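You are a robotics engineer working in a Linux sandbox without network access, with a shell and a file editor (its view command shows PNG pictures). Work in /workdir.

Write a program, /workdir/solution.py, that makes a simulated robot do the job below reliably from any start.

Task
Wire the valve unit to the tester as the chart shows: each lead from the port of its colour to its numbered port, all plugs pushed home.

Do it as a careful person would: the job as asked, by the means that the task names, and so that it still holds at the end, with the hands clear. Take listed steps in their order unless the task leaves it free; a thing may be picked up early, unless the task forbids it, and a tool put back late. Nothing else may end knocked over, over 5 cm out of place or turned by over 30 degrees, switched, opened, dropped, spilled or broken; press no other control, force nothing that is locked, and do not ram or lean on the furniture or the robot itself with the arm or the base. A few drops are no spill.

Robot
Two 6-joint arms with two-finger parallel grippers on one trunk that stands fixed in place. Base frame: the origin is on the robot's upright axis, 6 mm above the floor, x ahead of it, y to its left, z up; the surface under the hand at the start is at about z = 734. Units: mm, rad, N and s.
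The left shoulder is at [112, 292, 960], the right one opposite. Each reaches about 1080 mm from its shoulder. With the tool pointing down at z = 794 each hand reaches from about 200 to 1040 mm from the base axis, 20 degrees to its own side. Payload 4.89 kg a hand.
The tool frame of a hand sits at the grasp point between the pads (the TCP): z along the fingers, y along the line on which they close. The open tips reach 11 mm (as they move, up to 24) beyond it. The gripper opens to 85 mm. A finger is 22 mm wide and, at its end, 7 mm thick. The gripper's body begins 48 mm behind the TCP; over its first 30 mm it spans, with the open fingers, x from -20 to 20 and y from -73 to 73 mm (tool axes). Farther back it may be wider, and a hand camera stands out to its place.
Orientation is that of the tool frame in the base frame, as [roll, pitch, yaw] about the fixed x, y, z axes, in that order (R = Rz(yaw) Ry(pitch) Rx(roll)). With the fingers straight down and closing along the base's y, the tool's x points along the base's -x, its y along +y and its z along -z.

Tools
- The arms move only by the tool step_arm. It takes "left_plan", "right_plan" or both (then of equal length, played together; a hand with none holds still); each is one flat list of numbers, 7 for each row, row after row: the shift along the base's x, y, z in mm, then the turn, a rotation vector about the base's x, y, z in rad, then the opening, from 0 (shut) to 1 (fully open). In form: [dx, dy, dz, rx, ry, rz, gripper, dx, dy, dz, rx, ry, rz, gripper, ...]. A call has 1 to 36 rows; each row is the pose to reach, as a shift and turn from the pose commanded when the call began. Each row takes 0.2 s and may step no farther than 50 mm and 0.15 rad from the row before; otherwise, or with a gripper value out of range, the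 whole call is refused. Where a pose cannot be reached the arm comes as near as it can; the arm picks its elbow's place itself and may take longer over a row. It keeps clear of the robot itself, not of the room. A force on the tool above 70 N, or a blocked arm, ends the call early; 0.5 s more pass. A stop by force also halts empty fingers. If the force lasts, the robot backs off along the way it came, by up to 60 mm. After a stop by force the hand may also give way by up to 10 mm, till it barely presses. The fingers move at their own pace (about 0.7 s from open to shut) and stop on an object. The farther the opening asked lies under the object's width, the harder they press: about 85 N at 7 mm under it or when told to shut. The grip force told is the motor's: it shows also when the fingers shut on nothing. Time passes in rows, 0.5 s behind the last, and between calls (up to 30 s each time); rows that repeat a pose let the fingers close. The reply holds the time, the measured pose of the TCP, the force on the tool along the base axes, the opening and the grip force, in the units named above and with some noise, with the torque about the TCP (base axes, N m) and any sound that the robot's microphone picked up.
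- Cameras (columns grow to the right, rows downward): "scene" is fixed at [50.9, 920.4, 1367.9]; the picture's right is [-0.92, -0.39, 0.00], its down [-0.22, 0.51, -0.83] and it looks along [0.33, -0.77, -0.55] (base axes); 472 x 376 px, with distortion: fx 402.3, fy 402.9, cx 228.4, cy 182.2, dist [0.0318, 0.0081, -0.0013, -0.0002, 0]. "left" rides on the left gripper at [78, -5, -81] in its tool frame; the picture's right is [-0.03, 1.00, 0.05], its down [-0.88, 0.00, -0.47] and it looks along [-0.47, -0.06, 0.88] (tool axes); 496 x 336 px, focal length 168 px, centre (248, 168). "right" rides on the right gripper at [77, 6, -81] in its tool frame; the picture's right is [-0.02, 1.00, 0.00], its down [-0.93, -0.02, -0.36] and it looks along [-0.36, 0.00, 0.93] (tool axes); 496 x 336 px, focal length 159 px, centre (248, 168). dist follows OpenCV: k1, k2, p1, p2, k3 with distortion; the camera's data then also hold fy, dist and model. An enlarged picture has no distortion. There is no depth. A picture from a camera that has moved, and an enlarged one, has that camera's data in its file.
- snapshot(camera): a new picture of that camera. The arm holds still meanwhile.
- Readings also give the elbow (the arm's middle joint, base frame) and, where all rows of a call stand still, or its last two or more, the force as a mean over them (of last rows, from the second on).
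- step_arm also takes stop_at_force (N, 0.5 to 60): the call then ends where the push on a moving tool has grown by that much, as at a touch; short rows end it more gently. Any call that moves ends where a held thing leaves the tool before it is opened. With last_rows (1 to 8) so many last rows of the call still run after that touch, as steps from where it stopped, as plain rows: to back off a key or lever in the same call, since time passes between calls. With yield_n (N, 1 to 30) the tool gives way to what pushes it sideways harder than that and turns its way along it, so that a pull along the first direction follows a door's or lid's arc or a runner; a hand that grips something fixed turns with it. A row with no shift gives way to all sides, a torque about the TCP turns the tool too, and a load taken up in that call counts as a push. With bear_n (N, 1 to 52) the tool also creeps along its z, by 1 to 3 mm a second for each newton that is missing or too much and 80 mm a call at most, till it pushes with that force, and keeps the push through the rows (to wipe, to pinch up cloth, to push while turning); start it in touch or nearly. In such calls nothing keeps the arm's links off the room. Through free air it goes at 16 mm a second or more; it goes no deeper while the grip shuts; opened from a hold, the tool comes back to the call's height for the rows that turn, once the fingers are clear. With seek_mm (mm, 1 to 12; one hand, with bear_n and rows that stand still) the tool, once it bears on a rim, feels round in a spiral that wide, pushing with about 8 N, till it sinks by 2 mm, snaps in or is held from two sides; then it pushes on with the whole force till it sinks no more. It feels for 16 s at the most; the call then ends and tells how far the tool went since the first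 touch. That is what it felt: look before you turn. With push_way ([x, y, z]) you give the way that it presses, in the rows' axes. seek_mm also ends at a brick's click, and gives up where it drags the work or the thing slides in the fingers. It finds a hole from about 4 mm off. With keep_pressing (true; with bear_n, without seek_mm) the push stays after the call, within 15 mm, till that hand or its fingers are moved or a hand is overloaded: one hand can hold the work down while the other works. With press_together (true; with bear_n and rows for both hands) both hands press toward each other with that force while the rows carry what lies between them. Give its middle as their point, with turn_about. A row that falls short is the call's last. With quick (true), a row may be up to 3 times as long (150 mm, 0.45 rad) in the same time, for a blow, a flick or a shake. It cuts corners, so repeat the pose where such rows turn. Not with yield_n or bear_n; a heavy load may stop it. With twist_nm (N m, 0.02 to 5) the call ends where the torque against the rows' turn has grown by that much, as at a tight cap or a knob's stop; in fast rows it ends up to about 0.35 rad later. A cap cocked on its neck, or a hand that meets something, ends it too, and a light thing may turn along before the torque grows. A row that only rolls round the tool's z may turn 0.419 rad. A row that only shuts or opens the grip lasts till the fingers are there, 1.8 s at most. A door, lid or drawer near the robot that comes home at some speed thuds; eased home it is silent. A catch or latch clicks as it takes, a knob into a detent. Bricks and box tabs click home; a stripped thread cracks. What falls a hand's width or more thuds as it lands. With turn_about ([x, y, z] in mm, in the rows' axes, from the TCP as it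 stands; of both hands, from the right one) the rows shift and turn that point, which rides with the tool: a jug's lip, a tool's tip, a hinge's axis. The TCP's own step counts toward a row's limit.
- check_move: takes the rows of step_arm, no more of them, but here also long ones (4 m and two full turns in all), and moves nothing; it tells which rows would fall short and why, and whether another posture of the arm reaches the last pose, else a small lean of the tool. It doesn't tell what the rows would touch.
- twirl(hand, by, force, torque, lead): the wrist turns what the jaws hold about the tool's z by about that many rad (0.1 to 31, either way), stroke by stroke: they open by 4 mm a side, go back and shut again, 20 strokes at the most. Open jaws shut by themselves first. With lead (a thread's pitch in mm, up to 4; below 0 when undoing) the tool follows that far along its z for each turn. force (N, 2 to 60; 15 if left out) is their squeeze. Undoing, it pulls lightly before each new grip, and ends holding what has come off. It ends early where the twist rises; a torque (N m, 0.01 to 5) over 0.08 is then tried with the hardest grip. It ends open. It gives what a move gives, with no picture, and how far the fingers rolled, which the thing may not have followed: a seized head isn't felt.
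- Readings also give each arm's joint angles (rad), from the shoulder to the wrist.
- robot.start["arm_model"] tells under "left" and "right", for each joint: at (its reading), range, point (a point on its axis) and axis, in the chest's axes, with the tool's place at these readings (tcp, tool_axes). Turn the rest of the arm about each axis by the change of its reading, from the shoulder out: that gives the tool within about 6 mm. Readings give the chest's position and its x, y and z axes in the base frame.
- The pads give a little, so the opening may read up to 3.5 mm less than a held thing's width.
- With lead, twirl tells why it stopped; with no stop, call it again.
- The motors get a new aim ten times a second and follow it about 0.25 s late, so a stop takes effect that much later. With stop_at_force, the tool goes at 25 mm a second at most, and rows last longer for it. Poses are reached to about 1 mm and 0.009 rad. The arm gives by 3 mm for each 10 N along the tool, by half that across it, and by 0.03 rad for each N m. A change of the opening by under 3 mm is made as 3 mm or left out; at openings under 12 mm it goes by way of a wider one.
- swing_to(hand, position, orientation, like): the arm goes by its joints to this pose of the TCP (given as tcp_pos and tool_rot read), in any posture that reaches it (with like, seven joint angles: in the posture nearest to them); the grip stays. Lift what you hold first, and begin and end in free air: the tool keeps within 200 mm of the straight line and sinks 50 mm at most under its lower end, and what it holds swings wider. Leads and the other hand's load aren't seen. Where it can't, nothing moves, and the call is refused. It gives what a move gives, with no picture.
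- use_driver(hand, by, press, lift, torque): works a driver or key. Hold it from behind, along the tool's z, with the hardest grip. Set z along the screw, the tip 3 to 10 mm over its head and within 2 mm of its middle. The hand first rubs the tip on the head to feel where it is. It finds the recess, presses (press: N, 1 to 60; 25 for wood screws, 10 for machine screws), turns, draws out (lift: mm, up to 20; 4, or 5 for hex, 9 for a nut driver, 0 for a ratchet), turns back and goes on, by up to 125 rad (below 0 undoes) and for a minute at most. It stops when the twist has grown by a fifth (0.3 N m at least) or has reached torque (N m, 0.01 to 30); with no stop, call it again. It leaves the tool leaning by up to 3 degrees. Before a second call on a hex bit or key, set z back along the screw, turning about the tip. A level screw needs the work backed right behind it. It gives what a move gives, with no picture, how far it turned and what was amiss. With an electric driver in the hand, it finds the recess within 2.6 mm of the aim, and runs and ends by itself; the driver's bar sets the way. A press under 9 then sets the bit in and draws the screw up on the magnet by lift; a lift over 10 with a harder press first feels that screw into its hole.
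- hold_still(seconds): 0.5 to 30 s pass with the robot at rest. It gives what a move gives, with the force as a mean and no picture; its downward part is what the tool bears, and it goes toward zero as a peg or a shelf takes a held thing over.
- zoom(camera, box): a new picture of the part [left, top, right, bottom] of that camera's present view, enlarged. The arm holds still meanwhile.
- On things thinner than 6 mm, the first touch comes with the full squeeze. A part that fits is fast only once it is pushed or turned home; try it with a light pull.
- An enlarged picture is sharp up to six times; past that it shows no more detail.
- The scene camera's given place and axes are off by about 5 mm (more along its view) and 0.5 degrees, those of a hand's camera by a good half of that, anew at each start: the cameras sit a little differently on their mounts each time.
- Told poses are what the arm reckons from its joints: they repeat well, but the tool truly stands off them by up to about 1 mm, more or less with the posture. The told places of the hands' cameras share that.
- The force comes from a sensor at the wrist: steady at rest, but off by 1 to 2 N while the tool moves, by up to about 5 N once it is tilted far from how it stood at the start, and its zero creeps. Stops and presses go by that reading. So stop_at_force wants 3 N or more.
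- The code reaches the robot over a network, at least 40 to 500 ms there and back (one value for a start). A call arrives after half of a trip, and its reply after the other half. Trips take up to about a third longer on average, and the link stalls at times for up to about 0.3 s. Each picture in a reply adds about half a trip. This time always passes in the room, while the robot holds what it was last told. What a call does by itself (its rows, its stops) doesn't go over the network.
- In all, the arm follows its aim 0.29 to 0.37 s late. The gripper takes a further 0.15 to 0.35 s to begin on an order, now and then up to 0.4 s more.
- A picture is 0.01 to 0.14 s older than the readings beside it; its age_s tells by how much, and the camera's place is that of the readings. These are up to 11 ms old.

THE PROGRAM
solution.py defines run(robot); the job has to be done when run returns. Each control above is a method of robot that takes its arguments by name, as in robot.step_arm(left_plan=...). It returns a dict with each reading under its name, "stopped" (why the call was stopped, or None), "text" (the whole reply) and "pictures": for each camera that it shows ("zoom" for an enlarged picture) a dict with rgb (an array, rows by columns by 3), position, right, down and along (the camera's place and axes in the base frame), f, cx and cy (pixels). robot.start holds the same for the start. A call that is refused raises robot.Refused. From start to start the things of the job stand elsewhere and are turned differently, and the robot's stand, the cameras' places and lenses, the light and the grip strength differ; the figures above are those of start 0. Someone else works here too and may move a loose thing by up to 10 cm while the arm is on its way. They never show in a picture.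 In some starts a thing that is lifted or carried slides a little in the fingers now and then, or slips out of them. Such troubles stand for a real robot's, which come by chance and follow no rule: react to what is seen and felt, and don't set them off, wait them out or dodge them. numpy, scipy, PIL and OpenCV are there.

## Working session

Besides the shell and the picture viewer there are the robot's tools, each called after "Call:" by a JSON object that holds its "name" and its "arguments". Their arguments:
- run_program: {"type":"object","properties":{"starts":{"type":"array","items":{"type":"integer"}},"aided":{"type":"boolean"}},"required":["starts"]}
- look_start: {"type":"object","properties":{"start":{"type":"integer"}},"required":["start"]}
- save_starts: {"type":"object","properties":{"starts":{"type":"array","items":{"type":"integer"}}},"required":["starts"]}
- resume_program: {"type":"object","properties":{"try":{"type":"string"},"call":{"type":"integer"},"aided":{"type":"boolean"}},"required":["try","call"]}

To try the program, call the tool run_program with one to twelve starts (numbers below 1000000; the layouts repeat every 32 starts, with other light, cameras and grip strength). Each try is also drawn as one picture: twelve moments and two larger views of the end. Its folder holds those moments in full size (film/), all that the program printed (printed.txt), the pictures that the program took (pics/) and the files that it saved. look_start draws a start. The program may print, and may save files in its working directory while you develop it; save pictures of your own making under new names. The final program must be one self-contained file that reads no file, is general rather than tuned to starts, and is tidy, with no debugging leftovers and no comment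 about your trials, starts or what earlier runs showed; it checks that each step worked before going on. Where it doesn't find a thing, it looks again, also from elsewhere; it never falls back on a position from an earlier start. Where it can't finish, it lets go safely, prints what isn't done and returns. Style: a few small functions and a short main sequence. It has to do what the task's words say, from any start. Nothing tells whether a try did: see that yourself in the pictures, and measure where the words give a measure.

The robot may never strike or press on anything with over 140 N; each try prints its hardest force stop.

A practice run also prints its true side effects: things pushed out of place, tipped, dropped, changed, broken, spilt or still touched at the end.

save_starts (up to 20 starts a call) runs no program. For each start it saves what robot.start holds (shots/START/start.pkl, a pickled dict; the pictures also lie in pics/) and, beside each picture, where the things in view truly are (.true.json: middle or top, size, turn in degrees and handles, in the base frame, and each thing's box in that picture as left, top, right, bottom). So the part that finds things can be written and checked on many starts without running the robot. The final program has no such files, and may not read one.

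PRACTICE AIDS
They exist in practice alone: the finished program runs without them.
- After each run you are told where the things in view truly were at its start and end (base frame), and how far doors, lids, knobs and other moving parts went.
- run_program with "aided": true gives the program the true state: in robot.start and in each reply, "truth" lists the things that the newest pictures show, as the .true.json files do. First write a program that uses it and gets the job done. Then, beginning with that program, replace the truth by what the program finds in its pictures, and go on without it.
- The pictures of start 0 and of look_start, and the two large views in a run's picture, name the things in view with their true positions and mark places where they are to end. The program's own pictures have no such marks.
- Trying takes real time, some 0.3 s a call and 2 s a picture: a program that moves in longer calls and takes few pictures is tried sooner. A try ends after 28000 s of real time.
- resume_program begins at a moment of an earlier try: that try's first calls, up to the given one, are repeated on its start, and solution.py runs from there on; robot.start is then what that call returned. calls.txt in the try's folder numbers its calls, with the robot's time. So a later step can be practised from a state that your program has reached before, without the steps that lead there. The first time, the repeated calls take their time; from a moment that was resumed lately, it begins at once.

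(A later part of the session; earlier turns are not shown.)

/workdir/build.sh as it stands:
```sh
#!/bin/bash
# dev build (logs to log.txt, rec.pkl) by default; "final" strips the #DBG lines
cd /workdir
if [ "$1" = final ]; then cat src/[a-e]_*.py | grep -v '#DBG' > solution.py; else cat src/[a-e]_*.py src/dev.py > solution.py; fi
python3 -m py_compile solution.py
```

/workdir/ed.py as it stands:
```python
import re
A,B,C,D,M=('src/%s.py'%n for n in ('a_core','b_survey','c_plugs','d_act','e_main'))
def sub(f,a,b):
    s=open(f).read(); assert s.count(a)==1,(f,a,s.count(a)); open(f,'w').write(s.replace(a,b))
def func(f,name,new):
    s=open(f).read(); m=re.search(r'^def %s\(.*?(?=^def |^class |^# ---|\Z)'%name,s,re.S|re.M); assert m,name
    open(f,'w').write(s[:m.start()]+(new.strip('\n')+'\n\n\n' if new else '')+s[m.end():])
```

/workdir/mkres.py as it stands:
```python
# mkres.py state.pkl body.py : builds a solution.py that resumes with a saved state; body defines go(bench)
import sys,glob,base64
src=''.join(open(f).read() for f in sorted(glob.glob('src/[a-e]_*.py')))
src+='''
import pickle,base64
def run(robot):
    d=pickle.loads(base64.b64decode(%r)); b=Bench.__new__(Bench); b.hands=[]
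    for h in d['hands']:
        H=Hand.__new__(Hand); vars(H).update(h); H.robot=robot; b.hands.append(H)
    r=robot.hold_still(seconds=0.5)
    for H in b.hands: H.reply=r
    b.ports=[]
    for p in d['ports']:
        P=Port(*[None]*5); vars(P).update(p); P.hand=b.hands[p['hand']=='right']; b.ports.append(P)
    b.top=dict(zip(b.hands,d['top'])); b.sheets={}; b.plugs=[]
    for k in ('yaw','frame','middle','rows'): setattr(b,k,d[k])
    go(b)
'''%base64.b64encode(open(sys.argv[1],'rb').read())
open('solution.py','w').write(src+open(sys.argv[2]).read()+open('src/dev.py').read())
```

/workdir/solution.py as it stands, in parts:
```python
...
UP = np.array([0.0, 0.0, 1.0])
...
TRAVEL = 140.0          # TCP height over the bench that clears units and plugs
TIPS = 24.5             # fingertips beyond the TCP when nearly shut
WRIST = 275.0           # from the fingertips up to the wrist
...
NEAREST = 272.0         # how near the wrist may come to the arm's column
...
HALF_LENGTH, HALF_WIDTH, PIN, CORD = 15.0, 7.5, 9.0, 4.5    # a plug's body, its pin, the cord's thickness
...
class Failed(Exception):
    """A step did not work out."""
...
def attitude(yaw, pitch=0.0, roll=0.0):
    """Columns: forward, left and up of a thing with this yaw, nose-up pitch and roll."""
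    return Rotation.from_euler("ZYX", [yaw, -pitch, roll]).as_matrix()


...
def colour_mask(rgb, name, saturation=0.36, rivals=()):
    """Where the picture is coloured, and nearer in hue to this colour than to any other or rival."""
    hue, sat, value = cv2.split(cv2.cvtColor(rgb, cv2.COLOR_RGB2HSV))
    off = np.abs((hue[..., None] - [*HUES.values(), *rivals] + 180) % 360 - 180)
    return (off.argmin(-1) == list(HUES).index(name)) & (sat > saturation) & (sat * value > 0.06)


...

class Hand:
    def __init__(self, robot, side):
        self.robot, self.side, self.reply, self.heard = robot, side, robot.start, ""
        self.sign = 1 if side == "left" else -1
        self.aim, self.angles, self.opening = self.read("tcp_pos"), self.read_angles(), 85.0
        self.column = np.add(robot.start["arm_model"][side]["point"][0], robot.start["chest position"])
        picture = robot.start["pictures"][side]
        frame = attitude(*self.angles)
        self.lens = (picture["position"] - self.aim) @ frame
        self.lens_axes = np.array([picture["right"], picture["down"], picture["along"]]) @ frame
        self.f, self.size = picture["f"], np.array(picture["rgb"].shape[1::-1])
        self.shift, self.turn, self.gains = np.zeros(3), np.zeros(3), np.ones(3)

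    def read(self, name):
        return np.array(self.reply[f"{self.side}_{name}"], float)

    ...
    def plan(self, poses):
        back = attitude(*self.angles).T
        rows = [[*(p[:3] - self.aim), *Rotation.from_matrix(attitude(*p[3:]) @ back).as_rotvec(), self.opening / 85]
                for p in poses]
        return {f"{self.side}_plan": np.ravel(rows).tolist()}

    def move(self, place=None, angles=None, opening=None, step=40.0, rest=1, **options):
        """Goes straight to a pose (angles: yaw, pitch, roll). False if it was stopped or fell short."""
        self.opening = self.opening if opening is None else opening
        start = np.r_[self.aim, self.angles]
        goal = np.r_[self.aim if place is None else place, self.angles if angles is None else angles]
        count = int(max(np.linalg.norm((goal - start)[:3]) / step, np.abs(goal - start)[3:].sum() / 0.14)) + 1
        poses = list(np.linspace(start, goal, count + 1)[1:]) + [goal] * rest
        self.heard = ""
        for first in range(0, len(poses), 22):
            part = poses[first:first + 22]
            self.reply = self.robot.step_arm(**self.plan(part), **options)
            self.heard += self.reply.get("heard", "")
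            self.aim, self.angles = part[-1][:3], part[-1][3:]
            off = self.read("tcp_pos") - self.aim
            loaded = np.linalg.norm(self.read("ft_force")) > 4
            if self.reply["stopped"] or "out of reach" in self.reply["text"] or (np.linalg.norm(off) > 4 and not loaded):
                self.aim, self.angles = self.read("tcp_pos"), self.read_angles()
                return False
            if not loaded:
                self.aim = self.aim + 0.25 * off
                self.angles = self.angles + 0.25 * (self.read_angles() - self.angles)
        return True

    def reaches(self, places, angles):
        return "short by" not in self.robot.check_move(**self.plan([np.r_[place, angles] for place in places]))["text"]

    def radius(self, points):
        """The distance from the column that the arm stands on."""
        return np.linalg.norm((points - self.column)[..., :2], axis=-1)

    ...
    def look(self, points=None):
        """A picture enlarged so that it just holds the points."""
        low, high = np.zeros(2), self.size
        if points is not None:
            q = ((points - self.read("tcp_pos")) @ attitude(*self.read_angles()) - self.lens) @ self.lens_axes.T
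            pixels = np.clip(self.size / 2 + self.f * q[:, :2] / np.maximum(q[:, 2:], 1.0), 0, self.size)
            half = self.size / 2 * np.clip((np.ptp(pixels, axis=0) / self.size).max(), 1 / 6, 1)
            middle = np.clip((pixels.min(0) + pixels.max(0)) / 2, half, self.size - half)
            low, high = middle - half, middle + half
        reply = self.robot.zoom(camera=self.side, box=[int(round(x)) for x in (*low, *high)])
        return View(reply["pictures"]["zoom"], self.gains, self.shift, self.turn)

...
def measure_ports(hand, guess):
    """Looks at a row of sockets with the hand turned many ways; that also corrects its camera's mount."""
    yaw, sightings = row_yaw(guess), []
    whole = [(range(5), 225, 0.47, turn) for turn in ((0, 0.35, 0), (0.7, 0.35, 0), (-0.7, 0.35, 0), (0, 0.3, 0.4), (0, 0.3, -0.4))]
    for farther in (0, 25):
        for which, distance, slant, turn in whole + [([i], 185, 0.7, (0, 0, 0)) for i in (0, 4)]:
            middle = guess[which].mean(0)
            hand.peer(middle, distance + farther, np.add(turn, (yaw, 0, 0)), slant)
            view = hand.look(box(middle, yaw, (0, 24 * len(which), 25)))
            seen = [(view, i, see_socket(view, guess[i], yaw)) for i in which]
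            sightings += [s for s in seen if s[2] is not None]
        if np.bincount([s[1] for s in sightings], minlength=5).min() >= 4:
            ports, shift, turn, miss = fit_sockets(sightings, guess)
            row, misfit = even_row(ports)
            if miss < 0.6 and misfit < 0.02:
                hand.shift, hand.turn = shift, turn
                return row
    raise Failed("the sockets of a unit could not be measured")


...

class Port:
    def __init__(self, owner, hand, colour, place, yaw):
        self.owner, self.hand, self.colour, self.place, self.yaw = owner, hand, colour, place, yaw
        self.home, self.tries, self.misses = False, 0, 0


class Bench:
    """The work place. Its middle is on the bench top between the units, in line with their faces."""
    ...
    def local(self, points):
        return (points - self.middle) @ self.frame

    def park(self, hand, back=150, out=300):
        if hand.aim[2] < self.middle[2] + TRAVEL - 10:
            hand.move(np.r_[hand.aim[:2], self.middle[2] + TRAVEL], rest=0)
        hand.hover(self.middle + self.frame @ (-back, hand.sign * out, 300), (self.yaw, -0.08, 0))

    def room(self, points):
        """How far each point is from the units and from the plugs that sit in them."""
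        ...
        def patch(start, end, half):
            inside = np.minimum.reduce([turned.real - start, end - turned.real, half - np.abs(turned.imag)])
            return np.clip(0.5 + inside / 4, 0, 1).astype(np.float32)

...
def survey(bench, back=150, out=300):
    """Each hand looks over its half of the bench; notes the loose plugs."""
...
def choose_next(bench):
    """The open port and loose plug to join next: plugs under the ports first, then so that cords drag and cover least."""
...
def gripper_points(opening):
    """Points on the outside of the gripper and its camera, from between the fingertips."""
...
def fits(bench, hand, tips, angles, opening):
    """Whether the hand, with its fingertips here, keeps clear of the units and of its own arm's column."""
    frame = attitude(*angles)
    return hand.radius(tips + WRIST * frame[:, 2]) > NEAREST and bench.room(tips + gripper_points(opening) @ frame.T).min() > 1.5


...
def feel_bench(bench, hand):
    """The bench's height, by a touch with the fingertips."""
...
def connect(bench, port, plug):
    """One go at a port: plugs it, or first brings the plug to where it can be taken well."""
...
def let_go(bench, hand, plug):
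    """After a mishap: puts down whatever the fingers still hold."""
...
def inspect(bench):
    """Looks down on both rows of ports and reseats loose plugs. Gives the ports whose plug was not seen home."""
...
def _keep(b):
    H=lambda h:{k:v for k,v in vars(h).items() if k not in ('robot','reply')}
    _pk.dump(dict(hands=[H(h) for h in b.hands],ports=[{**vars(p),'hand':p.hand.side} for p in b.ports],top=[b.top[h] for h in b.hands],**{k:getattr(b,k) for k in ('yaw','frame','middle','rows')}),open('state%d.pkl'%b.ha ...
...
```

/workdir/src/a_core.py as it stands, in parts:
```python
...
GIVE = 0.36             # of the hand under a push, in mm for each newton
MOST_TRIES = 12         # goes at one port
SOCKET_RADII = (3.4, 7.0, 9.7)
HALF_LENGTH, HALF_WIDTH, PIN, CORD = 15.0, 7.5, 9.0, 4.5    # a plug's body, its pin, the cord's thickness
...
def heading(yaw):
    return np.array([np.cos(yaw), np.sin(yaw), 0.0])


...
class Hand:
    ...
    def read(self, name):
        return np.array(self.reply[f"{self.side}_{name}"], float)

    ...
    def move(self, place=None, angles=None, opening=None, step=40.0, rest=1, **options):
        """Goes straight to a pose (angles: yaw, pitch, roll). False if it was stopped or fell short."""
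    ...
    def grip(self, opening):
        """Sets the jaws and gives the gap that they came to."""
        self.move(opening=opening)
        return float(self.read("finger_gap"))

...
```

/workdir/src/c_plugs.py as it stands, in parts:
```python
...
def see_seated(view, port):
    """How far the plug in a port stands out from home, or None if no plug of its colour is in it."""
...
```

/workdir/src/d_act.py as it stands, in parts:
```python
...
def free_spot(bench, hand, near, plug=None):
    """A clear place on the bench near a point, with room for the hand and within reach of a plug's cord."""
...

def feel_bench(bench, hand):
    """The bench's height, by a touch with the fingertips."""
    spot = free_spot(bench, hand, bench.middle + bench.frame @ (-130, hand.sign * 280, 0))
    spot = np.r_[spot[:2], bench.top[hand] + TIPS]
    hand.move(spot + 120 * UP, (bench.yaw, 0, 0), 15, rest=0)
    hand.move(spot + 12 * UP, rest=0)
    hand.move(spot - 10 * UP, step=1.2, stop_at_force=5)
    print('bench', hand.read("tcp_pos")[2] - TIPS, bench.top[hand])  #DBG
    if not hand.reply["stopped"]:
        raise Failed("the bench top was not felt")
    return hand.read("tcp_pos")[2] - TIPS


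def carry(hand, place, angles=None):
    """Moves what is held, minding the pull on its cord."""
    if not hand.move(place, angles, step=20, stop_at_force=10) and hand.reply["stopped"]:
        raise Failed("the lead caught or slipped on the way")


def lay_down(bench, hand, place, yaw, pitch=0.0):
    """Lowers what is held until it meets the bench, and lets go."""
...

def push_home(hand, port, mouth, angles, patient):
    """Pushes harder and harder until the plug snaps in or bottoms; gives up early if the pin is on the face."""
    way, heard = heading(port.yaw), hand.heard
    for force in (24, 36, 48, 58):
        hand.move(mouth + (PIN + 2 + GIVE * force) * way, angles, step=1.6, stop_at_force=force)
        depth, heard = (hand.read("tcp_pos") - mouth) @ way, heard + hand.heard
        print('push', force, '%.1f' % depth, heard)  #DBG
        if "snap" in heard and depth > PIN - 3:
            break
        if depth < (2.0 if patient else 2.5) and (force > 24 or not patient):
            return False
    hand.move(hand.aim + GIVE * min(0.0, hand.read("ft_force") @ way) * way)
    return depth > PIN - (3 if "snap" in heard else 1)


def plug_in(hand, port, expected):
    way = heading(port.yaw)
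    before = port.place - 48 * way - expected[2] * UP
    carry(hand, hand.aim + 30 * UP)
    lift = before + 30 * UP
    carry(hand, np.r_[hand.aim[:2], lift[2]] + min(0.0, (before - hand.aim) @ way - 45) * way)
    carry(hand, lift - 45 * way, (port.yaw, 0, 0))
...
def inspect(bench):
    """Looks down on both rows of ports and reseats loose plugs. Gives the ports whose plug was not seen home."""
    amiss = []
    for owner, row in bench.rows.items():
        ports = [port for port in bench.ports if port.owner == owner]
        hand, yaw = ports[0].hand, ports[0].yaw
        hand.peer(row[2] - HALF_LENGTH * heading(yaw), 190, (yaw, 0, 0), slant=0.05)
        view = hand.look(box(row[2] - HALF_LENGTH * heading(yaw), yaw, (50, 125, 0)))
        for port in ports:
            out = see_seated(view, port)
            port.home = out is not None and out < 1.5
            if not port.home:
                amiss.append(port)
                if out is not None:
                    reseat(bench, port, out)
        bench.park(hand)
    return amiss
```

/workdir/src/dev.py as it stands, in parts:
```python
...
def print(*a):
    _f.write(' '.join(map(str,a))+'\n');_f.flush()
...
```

```bash
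cd /workdir && cut -c1-150 runs/019_start73/log.txt
```

```text
  #1 hold_still clock: 486.6 | left_tcp_pos: [566.1, 452.9, 815.6] | left_tool_rot: [-3.136, 0.002, -3.032] | left_ft_force: [5.4, 0.1, 1.0] | left_me
  #2 F12 488.8 l [566.3, 452.9, 815.9] [-3.138, -0.011, -3.03] [-0.5, 0.0, 0.1] 14.9 97.6 stopped in row 6 (left hand): the force on the tool changed 
more 12 0.19876096984426916 [-0.5  0.   0.1] 
  #3 F24 491.2 l [567.5, 453.2, 815.7] [-3.141, -0.018, -3.028] [0.7, -0.4, 2.4] 14.9 97.6 stopped in row 8 (left hand): the force on the tool changed
more 24 1.4246685487575887 [ 0.7 -0.4  2.4] 
  #4 F36 494.2 l [567.6, 453.3, 815.7] [-3.138, -0.021, -3.032] [-4.5, 1.8, 3.9] 14.9 97.5 stopped in row 10 (left hand): the force on the tool change
more 36 1.5351629536288662 [-4.5  1.8  3.9] 
  #5 F 496.5 l [567.5, 453.3, 815.7] [-3.138, -0.019, -3.032] [-0.2, -0.2, -0.1] 27.1 0.0  
  #6 F 498.1 l [568.1, 452.8, 879.7] [-3.135, -0.007, -3.032] [0.6, 0.0, 0.4] 27.1 0.0  
  #7 F 500.8 l [426.1, 517.2, 1040.3] [3.141, -0.071, -3.03] [1.1, -0.4, -0.2] 85.1 0.1  
  #8 F 503.8 l [637.9, 413.3, 903.2] [-3.142, 0.004, -3.028] [0.4, 0.2, -0.2] 85.1 0.1  
  #9 zoom {'camera': 'left', 'box': [102, 0, 395, 198]}
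inspect y -0.5 1.0 0.57
inspect r -0.2 1.0 0.53
inspect p 3.2 0.0 0.10
inspect b 3.2 0.0 0.08
inspect g -0.2 1.0 0.48
```

```bash
cd /workdir && cat > e.py <<'E'
from ed import *
func(D,'push_home','''
def push_home(hand, port, mouth, angles, patient):
    """Pushes harder and harder until the plug snaps in and bottoms; gives up early if the pin does not enter."""
    way, heard = heading(port.yaw), hand.heard

    def push(force):
        hand.move(mouth + (PIN + 2 + GIVE * force) * way, angles, step=1.6, stop_at_force=force)
        return (hand.read("tcp_pos") - mouth) @ way

    for force in (24, 36, 48, 58):
        depth = push(force)
        heard += hand.heard
        print('push', force, '%.1f' % depth, heard)  #DBG
        if "snap" in heard and depth > PIN - 3:
            push(force)    # the snap comes a little before the bottom
            break
        if depth < (2.0 if patient else 2.5) and (force > 24 or not patient):
            return False
    hand.move(hand.aim + GIVE * min(0.0, hand.read("ft_force") @ way) * way)
    return depth > PIN - (3 if "snap" in heard else 1)
''')
sub(D,'out is not None and out < 1.5','out is not None and out < 0.7')
E
python3 e.py && ./build.sh final && awk 'length>120{print FILENAME":"FNR": "length}' src/[a-e]_*.py | wc -l; grep -v '#DBG' -n src/[a-e]_*.py | awk -F: '{s=$0; sub(/^[^:]*:[^:]*:/,"",s); if(length(s)>120) print $1":"$2": "s}'
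```

```text
17
src/a_core.py:200:             if self.reply["stopped"] or "out of reach" in self.reply["text"] or (np.linalg.norm(off) > 4 and not loaded):
src/b_survey.py:94:     whole = [(range(5), 225, 0.47, turn) for turn in ((0, 0.35, 0), (0.7, 0.35, 0), (-0.7, 0.35, 0), (0, 0.3, 0.4), (0, 0.3, -0.4))]
src/b_survey.py:128:     for aside, back, tilt in ((-60, 40, 1.0), (-160, 20, 1.0), (40, 20, 1.0), (-100, 0, 0.8), (-220, 0, 0.8), (20, 0, 0.8)):
src/c_plugs.py:24:         score = cv2.matchTemplate(own, coloured, cv2.TM_CCORR) + cv2.matchTemplate(dark, patch(-28, -16, 3.5), cv2.TM_CCORR)
src/c_plugs.py:68:     """The open port and loose plug to join next: plugs under the ports first, then so that cords drag and cover least."""
src/c_plugs.py:119:     return (ndimage.map_coordinates(edges, (pixels[..., 1], pixels[..., 0]), order=1) * np.exp(2j * slant)).real.mean(-1)
src/c_plugs.py:136:     fit = minimize(lambda x: -match(x[:3], x[3]), corners[-1], method="Nelder-Mead", options={"initial_simplex": corners})
src/d_act.py:31:     return hand.radius(tips + WRIST * frame[:, 2]) > NEAREST and bench.room(tips + gripper_points(opening) @ frame.T).min() > 1.5
src/d_act.py:36:         if hand.reaches([grasp.place + back * attitude(*grasp.angles)[:, 2] for back in (TRAVEL - TIPS, 0)], grasp.angles):
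src/d_act.py:71:         tips = plug.place + along * heading(plug.yaw) + HALF_WIDTH * UP + frame @ (11 * np.sign(pitch) - back, 7 * np.sign(roll), 0)
src/d_act.py:100:     clear = ndimage.distance_transform_edt(~np.any([colour_mask(sheet.rgb, c, 0.18) for c in colours], axis=0)) * sheet.grain
src/d_act.py:108:         cost += 30 * np.maximum(0, np.linalg.norm(points - end, axis=-1) - max(500, np.linalg.norm(near - end))) + 1e3 * (way < 40)
src/d_act.py:153:         ways = [length * (0.26 * out - heading(plug.yaw)) for length in (50, 25)]    # pressed at its edge, it slides only lengthwise
src/d_act.py:155:     clear = [way for way in ways if all(fits(bench, hand, p, press.angles, 0) for p in np.linspace(tips, tips + way, 12))]
src/d_act.py:229:     luck = functools.partial(np.random.default_rng(port.tries).uniform, 0, 20 * port.misses)    # varies a hold that missed
```

```bash
cd /workdir && grep -h '^bench' runs/01[458]_start*/log.txt | awk '{printf "%.1f ", $2-$3}'; echo; cat > e.py <<'E'
from ed import *
sub(A,'''            if self.reply["stopped"] or "out of reach" in self.reply["text"] or (np.linalg.norm(off) > 4 and not loaded):
''','''            short = "out of reach" in self.reply["text"] or (np.linalg.norm(off) > 4 and not loaded)
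            if self.reply["stopped"] or short:
''')
sub(A,'''    def read(self, name):
''','''    def call(self, control, **arguments):
        try:
            return getattr(self.robot, control)(**arguments)
        except self.robot.Refused as refusal:
            raise Failed(f"{control} was refused ({refusal})") from refusal

    def read(self, name):
''')
sub(A,'self.robot.step_arm(**self.plan(part), **options)','self.call("step_arm", **self.plan(part), **options)')
sub(A,'''        return "short by" not in self.robot.check_move(**self.plan([np.r_[place, angles] for place in places]))["text"]
''','''        poses = [np.r_[place, angles] for place in places]
        return "short by" not in self.call("check_move", **self.plan(poses))["text"]
''')
sub(A,'self.robot.zoom(camera=','self.call("zoom", camera=')
sub(A,'''class Hand:
''','''class Hand:
    """Keeps the commanded pose (aim, angles, opening), the last reply and the camera's corrections."""

''')
sub(B,'''    whole = [(range(5), 225, 0.47, turn) for turn in ((0, 0.35, 0), (0.7, 0.35, 0), (-0.7, 0.35, 0), (0, 0.3, 0.4), (0, 0.3, -0.4))]
''','''    turns = ((0, 0.35, 0), (0.7, 0.35, 0), (-0.7, 0.35, 0), (0, 0.3, 0.4), (0, 0.3, -0.4))
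    looks = [(range(5), 225, 0.47, turn) for turn in turns] + [([i], 185, 0.7, (0, 0, 0)) for i in (0, 4)]
''')
sub(B,'in whole + [([i], 185, 0.7, (0, 0, 0)) for i in (0, 4)]:','in looks:')
sub(B,'''    for aside, back, tilt in ((-60, 40, 1.0), (-160, 20, 1.0), (40, 20, 1.0), (-100, 0, 0.8), (-220, 0, 0.8), (20, 0, 0.8)):
''','''    looks = ((-60, 40, 1.0), (-160, 20, 1.0), (40, 20, 1.0), (-100, 0, 0.8), (-220, 0, 0.8), (20, 0, 0.8))
    for aside, back, tilt in looks:
''')
sub(B,'''class Port:
''','''class Port:
    """A socket: its unit, the hand that serves it, the lead it takes, its mouth and the heading into it."""

''')
sub(C,'''        score = cv2.matchTemplate(own, coloured, cv2.TM_CCORR) + cv2.matchTemplate(dark, patch(-28, -16, 3.5), cv2.TM_CCORR)
''','''        boot = patch(-28, -16, 3.5)
        score = cv2.matchTemplate(own, coloured, cv2.TM_CCORR) + cv2.matchTemplate(dark, boot, cv2.TM_CCORR)
''')
sub(C,'The open port and loose plug to join next: plugs under the ports first, then so that cords drag and cover least.','The port and plug to join next: plugs under the ports first, then so that cords drag and cover least.')
sub(C,'''    return (ndimage.map_coordinates(edges, (pixels[..., 1], pixels[..., 0]), order=1) * np.exp(2j * slant)).real.mean(-1)
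''','''    seen = ndimage.map_coordinates(edges, (pixels[..., 1], pixels[..., 0]), order=1)
    return (seen * np.exp(2j * slant)).real.mean(-1)
''')
sub(C,'''corners[-1], method="Nelder-Mead", options''','''corners[-1],
                   method="Nelder-Mead", options''')
sub(D,'''    return hand.radius(tips + WRIST * frame[:, 2]) > NEAREST and bench.room(tips + gripper_points(opening) @ frame.T).min() > 1.5
''','''    return (hand.radius(tips + WRIST * frame[:, 2]) > NEAREST
            and bench.room(tips + gripper_points(opening) @ frame.T).min() > 1.5)
''')
sub(D,'''        if hand.reaches([grasp.place + back * attitude(*grasp.angles)[:, 2] for back in (TRAVEL - TIPS, 0)], grasp.angles):
''','''        above = grasp.place + (TRAVEL - TIPS) * attitude(*grasp.angles)[:, 2]
        if hand.reaches([above, grasp.place], grasp.angles):
''')
sub(D,'''        tips = plug.place + along * heading(plug.yaw) + HALF_WIDTH * UP + frame @ (11 * np.sign(pitch) - back, 7 * np.sign(roll), 0)
''','''        touch = plug.place + along * heading(plug.yaw) + HALF_WIDTH * UP
        tips = touch + frame @ (11 * np.sign(pitch) - back, 7 * np.sign(roll), 0)
''')
sub(D,'''    clear = ndimage.distance_transform_edt(~np.any([colour_mask(sheet.rgb, c, 0.18) for c in colours], axis=0)) * sheet.grain
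    points, clear = sheet.points[::5, ::5], clear[::5, ::5]
''','''    leads = np.any([colour_mask(sheet.rgb, colour, 0.18) for colour in colours], axis=0)
    points, clear = sheet.points[::5, ::5], ndimage.distance_transform_edt(~leads)[::5, ::5] * sheet.grain
''')
sub(D,'''        cost += 30 * np.maximum(0, np.linalg.norm(points - end, axis=-1) - max(500, np.linalg.norm(near - end))) + 1e3 * (way < 40)
''','''        drag = np.linalg.norm(points - end, axis=-1) - max(500, np.linalg.norm(near - end))
        cost += 30 * np.maximum(0, drag) + 1e3 * (way < 40)
''')
sub(D,'''        ways = [length * (0.26 * out - heading(plug.yaw)) for length in (50, 25)]    # pressed at its edge, it slides only lengthwise
''','''        # Pressed at its edge, a plug slides only lengthwise.
        ways = [length * (0.26 * out - heading(plug.yaw)) for length in (50, 25)]
''')
sub(D,'''    clear = [way for way in ways if all(fits(bench, hand, p, press.angles, 0) for p in np.linspace(tips, tips + way, 12))]
''','''    clear = [way for way in ways
             if all(fits(bench, hand, point, press.angles, 0) for point in np.linspace(tips, tips + way, 12))]
''')
sub(D,'''    luck = functools.partial(np.random.default_rng(port.tries).uniform, 0, 20 * port.misses)    # varies a hold that missed
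''','''    # After a miss, a random extra cost leads to another hold.
    luck = functools.partial(np.random.default_rng(port.tries).uniform, 0, 20 * port.misses)
''')
open(M,'w').write('''# ---------------------------------------------------------------- the job

def set_up(robot):
    """Finds the ports, reads the chart and feels the bench's height."""
    bench = Bench(robot)
    print(' '.join(p.colour for p in bench.ports), bench.middle, round(bench.yaw, 2))  #DBG
    survey(bench)
    bench.top = {hand: feel_bench(bench, hand) for hand in bench.hands}
    return bench


def wire_up(bench):
    """Plugs in lead ends until none that is wanted can be found."""
    while not all(port.home for port in bench.ports):
        for back, out in ((150, 300), (230, 380), (90, 220)):
            survey(bench, back, out)
            pair = choose_next(bench)
            if pair:
                break
        else:
            return
        port, plug = pair
        print('== next', port.owner[0], port.colour, '#%d' % bench.hands[0].robot.n, bench.local(plug.place)[:2].round(), ' '.join('%s(%d,%d|%.2f)' % (p.colour[0], *bench.local(p.place)[:2], p.score) for p in bench.plugs))  #DBG
        _keep(bench)  #DBG
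        try:
            connect(bench, port, plug)
        except Failed as trouble:
            print(f"The {port.colour} plug for the {port.owner} needs another go: {trouble}.")
            port.misses += 1
            let_go(bench, port.hand, plug)
        bench.park(port.hand)


def run(robot):
    not_done = "all five leads"
    try:
        bench = set_up(robot)
        for _ in range(4):
            wire_up(bench)
            amiss = inspect(bench)
            if not amiss:
                print("All five leads are wired as the chart shows.")
                return
            not_done = ", ".join(f"the {port.colour} plug at the {port.owner}" for port in amiss)
    except Failed as trouble:
        print(f"Stopped: {trouble}.")
    print(f"Not seen plugged home: {not_done}.")
''')
for f in (A,B,C,D):
    s=open(f).read().strip('\n')+'\n\n\n'; open(f,'w').write(s)
E
python3 e.py && ./build.sh final && awk 'length>120' solution.py | wc -l; python3 - <<'E'
import ast,re
s=open('/workdir/solution.py').read(); t=ast.parse(s)
names=[]
for n in ast.walk(t):
    if isinstance(n,(ast.FunctionDef,ast.ClassDef)): names.append(n.name)
    if isinstance(n,ast.alias): names.append(n.asname or n.name)
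for n in t.body:
    if isinstance(n,ast.Assign): names+=[x.id for x in ast.walk(n.targets[0]) if isinstance(x,ast.Name)]
print([n for n in names if len(re.findall(r'\b%s\b'%n,s))<2])
for f in ast.walk(t):
    if isinstance(f,ast.FunctionDef):
        st={x.id for x in ast.walk(f) if isinstance(x,ast.Name) and isinstance(x.ctx,ast.Store)}|{a.arg for a in f.args.args}
        ld={x.id for x in ast.walk(f) if isinstance(x,ast.Name) and isinstance(x.ctx,ast.Load)}
        if st-ld-{'_'}: print(f.name,st-ld)
print(len(s.split('\n')), re.findall(r'\n{4,}',s), re.findall(r'print\(.*',s))
E
```

```text
-0.8 -0.6 0.3 -0.3 0.4 -0.3 -0.6 -0.6 -1.0 -0.9 -0.3 -0.3 0.2 0.8 -0.5 -0.7 -0.6 -0.9 0.4 0.7 -0.6 -0.6 0.1 -0.0 -0.6 -0.6 -0.5 -0.8 0.3 0.4 -0.2 0.1 -0.0 0.2 -0.5 0.5 0.2 0.2 -0.3 -0.1 -0.3 -1.0 -0.4 0.3 -0.8 -0.9 -0.3 -0.4 -0.2 0.3 0.2 0.5 0.1 -0.1 -0.2 -0.3 
0
[]
940 [] ['print(f"The {port.colour} plug in the {port.owner} is loose: {trouble}.")', 'print(f"The {port.colour} plug for the {port.owner} needs another go: {trouble}.")', 'print("All five leads are wired as the chart shows.")', 'print(f"Stopped: {trouble}.")', 'print(f"Not seen plugged home: {not_done}.")']
```

```bash
cd /workdir && cat > e.py <<'E'
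from ed import *
func(D,'feel_bench','''
def feel_bench(bench, hand):
    """The bench's height by a touch with the fingertips; touches elsewhere too if the cameras tell another."""
    heights = []
    for ahead, aside in ((-130, 280), (-80, 420), (-220, 150)):
        spot = free_spot(bench, hand, bench.middle + bench.frame @ (ahead, hand.sign * aside, 0))
        spot = np.r_[spot[:2], bench.top[hand] + TIPS]
        hand.move(spot + 120 * UP, (bench.yaw, 0, 0), 15, rest=0)
        hand.move(spot + 12 * UP, rest=0)
        hand.move(spot - 10 * UP, step=1.2, stop_at_force=5)
        print('bench', hand.read("tcp_pos")[2] - TIPS, bench.top[hand])  #DBG
        if hand.reply["stopped"]:
            heights.append(hand.read("tcp_pos")[2] - TIPS)
            if abs(heights[-1] - bench.top[hand]) < 2.5:
                break
        hand.move(spot + 120 * UP, rest=0)
    if not heights:
        raise Failed("the bench top was not felt")
    return min(heights)
''')
sub(D,'''stop_at_force=force)
''','''stop_at_force=force)
        if hand.read("finger_gap") < 8:
            raise Failed("the plug slipped out of the fingers")
''')
E
python3 e.py; grep '== next' runs/018_start72/log.txt | tail -1;  cat > body.py <<'E'

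def go(bench):
    global plug_in, push_home
    real, real_push, real_line = plug_in, push_home, line_up
    drops = ['far', 'near']
    def dropping_push(hand, *a):
        if drops and drops[0] == 'near':
            drops.pop(0); hand.grip(30); hand.grip(0); raise Failed('DROPPED near')
        return real_push(hand, *a)
    def dropping_line(hand, *a):
        if drops and drops[0] == 'far':
            drops.pop(0); hand.grip(30); hand.grip(0); raise Failed('DROPPED far')
        return real_line(hand, *a)
    globals().update(push_home=dropping_push, line_up=dropping_line)
    for _ in range(2):
        wire_up(bench)
        if not inspect(bench): break
E
python3 mkres.py $(ls runs/018_start72/state*.pkl | sort -V | tail -1) body.py
```

```text
== next t blue #280 [-273.  173.] b(-272,172|1.02)
```

Call:
{"name": "resume_program", "arguments": {"try": "018_start72", "call": 280}}

```text
start 72: the program ran to its end; ended at 813 s after 180 calls; force stops 0; side effects: none; picture: runs/020_start72/film.png
truly, at the start (base frame, mm): red test lead middle [812.0, 161.0, 739.0]; red test plug middle [888.0, 431.0, 743.0], turned -155.0 degrees; red test plug middle [733.0, -123.0, 743.0], turned -167.0 degrees; blue test lead middle [579.0, -19.0, 738.0]; blue test plug middle [596.0, 268.0, 743.0], turned -79.0 degrees; blue test plug middle [580.0, -313.0, 743.0], turned -78.0 degrees; yellow test lead middle [769.0, 18.0, 741.0]; yellow test plug middle [790.0, 300.0, 743.0], turned -71.0 degrees; yellow test plug middle [762.0, -269.0, 743.0], turned -140.0 degrees; green test lead middle [707.0, 58.0, 738.0]; green test plug middle [737.0, 355.0, 747.0], turned 6.0 degrees; green test plug middle [718.0, -206.0, 743.0], turned -107.0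 degrees; purple test lead middle [625.0, 171.0, 740.0]; purple test plug middle [769.0, 417.0, 744.0], turned 161.0 degrees; purple test plug middle [577.0, -104.0, 743.0], turned -2.0 degrees
truly, at the end (base frame, mm): red test lead middle [730.0, 196.0, 754.0]; red test plug middle [857.0, 289.0, 791.0], turned 31.0 degrees; red test plug middle [829.0, 0.0, 791.0], turned 179.0 degrees; blue test lead middle [681.0, 67.0, 756.0]; blue test plug middle [848.0, 189.0, 791.0], turned -15.0 degrees; blue test plug middle [824.0, -50.0, 791.0], turned 179.0 degrees; yellow test lead middle [737.0, 139.0, 752.0]; yellow test plug middle [862.0, 338.0, 791.0], turned -15.0 degrees; yellow test plug middle [819.0, -100.0, 791.0], turned -153.0 degrees; green test lead middle [692.0, 44.0, 754.0]; green test plug middle [843.0, 139.0, 791.0], turned -58.0 degrees; green test plug middle [814.0, -150.0, 791.0], turned -134.0 degrees; purple test lead middle [719.0, 41.0, 758.0]; purple test plug middle [852.0, 239.0, 792.0], turned -176.0 degrees; purple test plug middle [809.0, -199.0, 791.0], turned 156.0 degrees
```

```bash
cd /workdir; python3 lg.py -a runs/020_start72 | cut -c1-400
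```

```text
### runs/020_start72 

 t blue #5 [-273. 173.] grasp cost -2 [0.63 0. 0.] 25.0 -3 True; gap 15.1; FAIL: DROPPED far.

 t blue #26 [-74. 150.] grasp cost 3 [0.45 0. 0.] 21.0 -3 True; FAIL: the fingers met something on the way down.

 t blue #39 [-75. 151.] grasp cost 24 [0.21 0. 0.] 23.0 -15 False; gap 14.8; draw out [-159. 291.]; FAIL: the lead caught or slipped on the way.

 t blue #58 [-93. 196.] grasp cost 90 [0.31 0.3 -0.25] 21.0 15 False; grasp cost 7 [-0.09 0. 0.] 0 0 False; slide [-36.55 71.16 0.] [0.6 -0.24 -0.48]

 t blue #75 [-106. 242.] grasp cost 152 [0.7 0. 0.] 21.0 -7 True; grasp cost 0 [-0.09 0. 0.] 0 0 False; slide [-33.42 70.91 0.] [0.79 0.04 1.52]

 t blue #91 [-105. 241.] grasp cost 186 [0.66 0. 0.] 23.0 -3 True; gap 15.1; held [2.9 0.05 -23.54] off [-0.49 0.04 0.66 0.] 0.82; FAIL: DROPPED near.

 t blue #116 [-30. 104.] grasp cost 39 [-0.31 0.6 0.] 25.0 -15 False; gap 14.8; draw out [-202. 20.]

 t blue #134 [-182. 18.] grasp cost 8 [-0.35 0. 0.] 21.0 0 True; gap 15.1; held [-0.28 0.33 -19.35] off [-0.9 0.31 1.05 0.01] 0.8; push 24 10.0 snap; gap 15.1; push 24 9.8 ; push 36 9.8 ; push 48 10.0 ; push 58 10.1
 inspect x2 last: -0.5/0.52 0.2/0.41 -0.8/0.48 -0.2/0.53 -0.5/0.42 -0.5/0.52 -0.2/0.54 -0.5/0.58 -0.2/0.52 -0.0/0.45
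```

```bash
cd /workdir && grep '^inspect' runs/020_start72/log.txt | head -5 | tr '\n' ';'; python3 -c "
import cv2,numpy as np,glob
F=sorted(glob.glob('runs/020_start72/pics/*_zoom.png'))
cv2.imwrite('v.png',np.hstack([cv2.resize(cv2.imread(f),None,fx=1.4,fy=1.4,interpolation=cv2.INTER_CUBIC) for f in (F[-4],F[-2])]))"
```

```text
inspect y -0.5 1.0 0.52;inspect r 0.2 1.0 0.43;inspect p 0.8 1.0 0.47;inspect b -0.2 1.0 0.51;inspect g -0.5 1.0 0.42;
```

View /workdir/v.png

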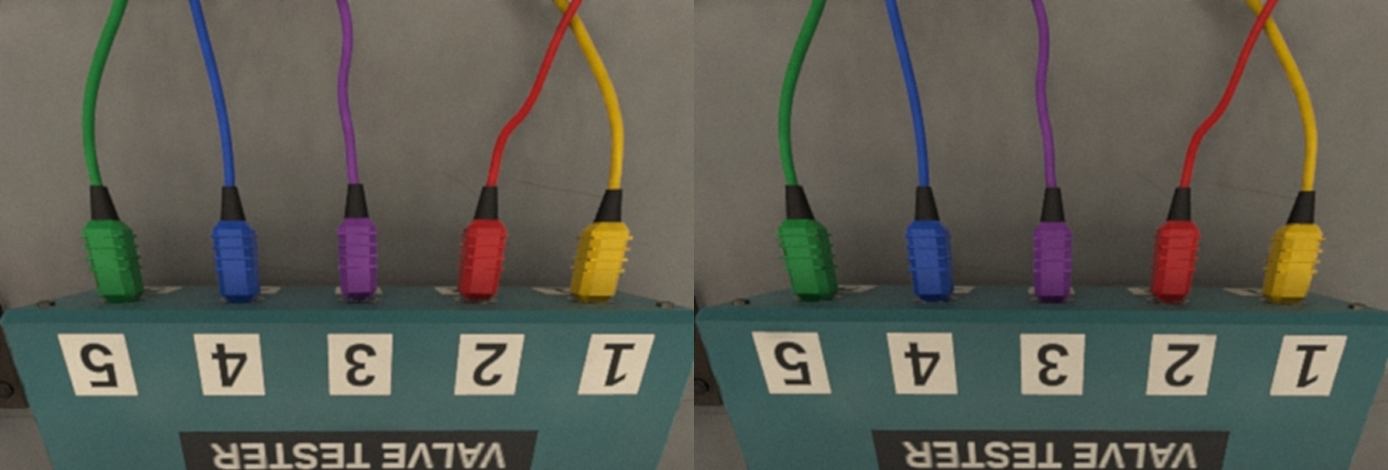

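```bash
cd /workdir && cat > e.py <<'E'
from ed import *
sub(D,'''        for port in ports:
            out = see_seated(view, port)
            port.home = out is not None and out < 0.7
''','''        outs = [see_seated(view, port) for port in ports]
        usual = min(0.0, np.median([out or 0.0 for out in outs]))
        for port, out in zip(ports, outs):
            port.home = out is not None and out < usual + PROUD
''')
sub(A,'''MOST_TRIES = 12 ''','''PROUD = 0.65            # how far a plug may stand out from its row and still count as home
MOST_TRIES = 12 ''')
E
python3 e.py && ./build.sh && cp -r src src_bak4
```

```text
(no output)
```

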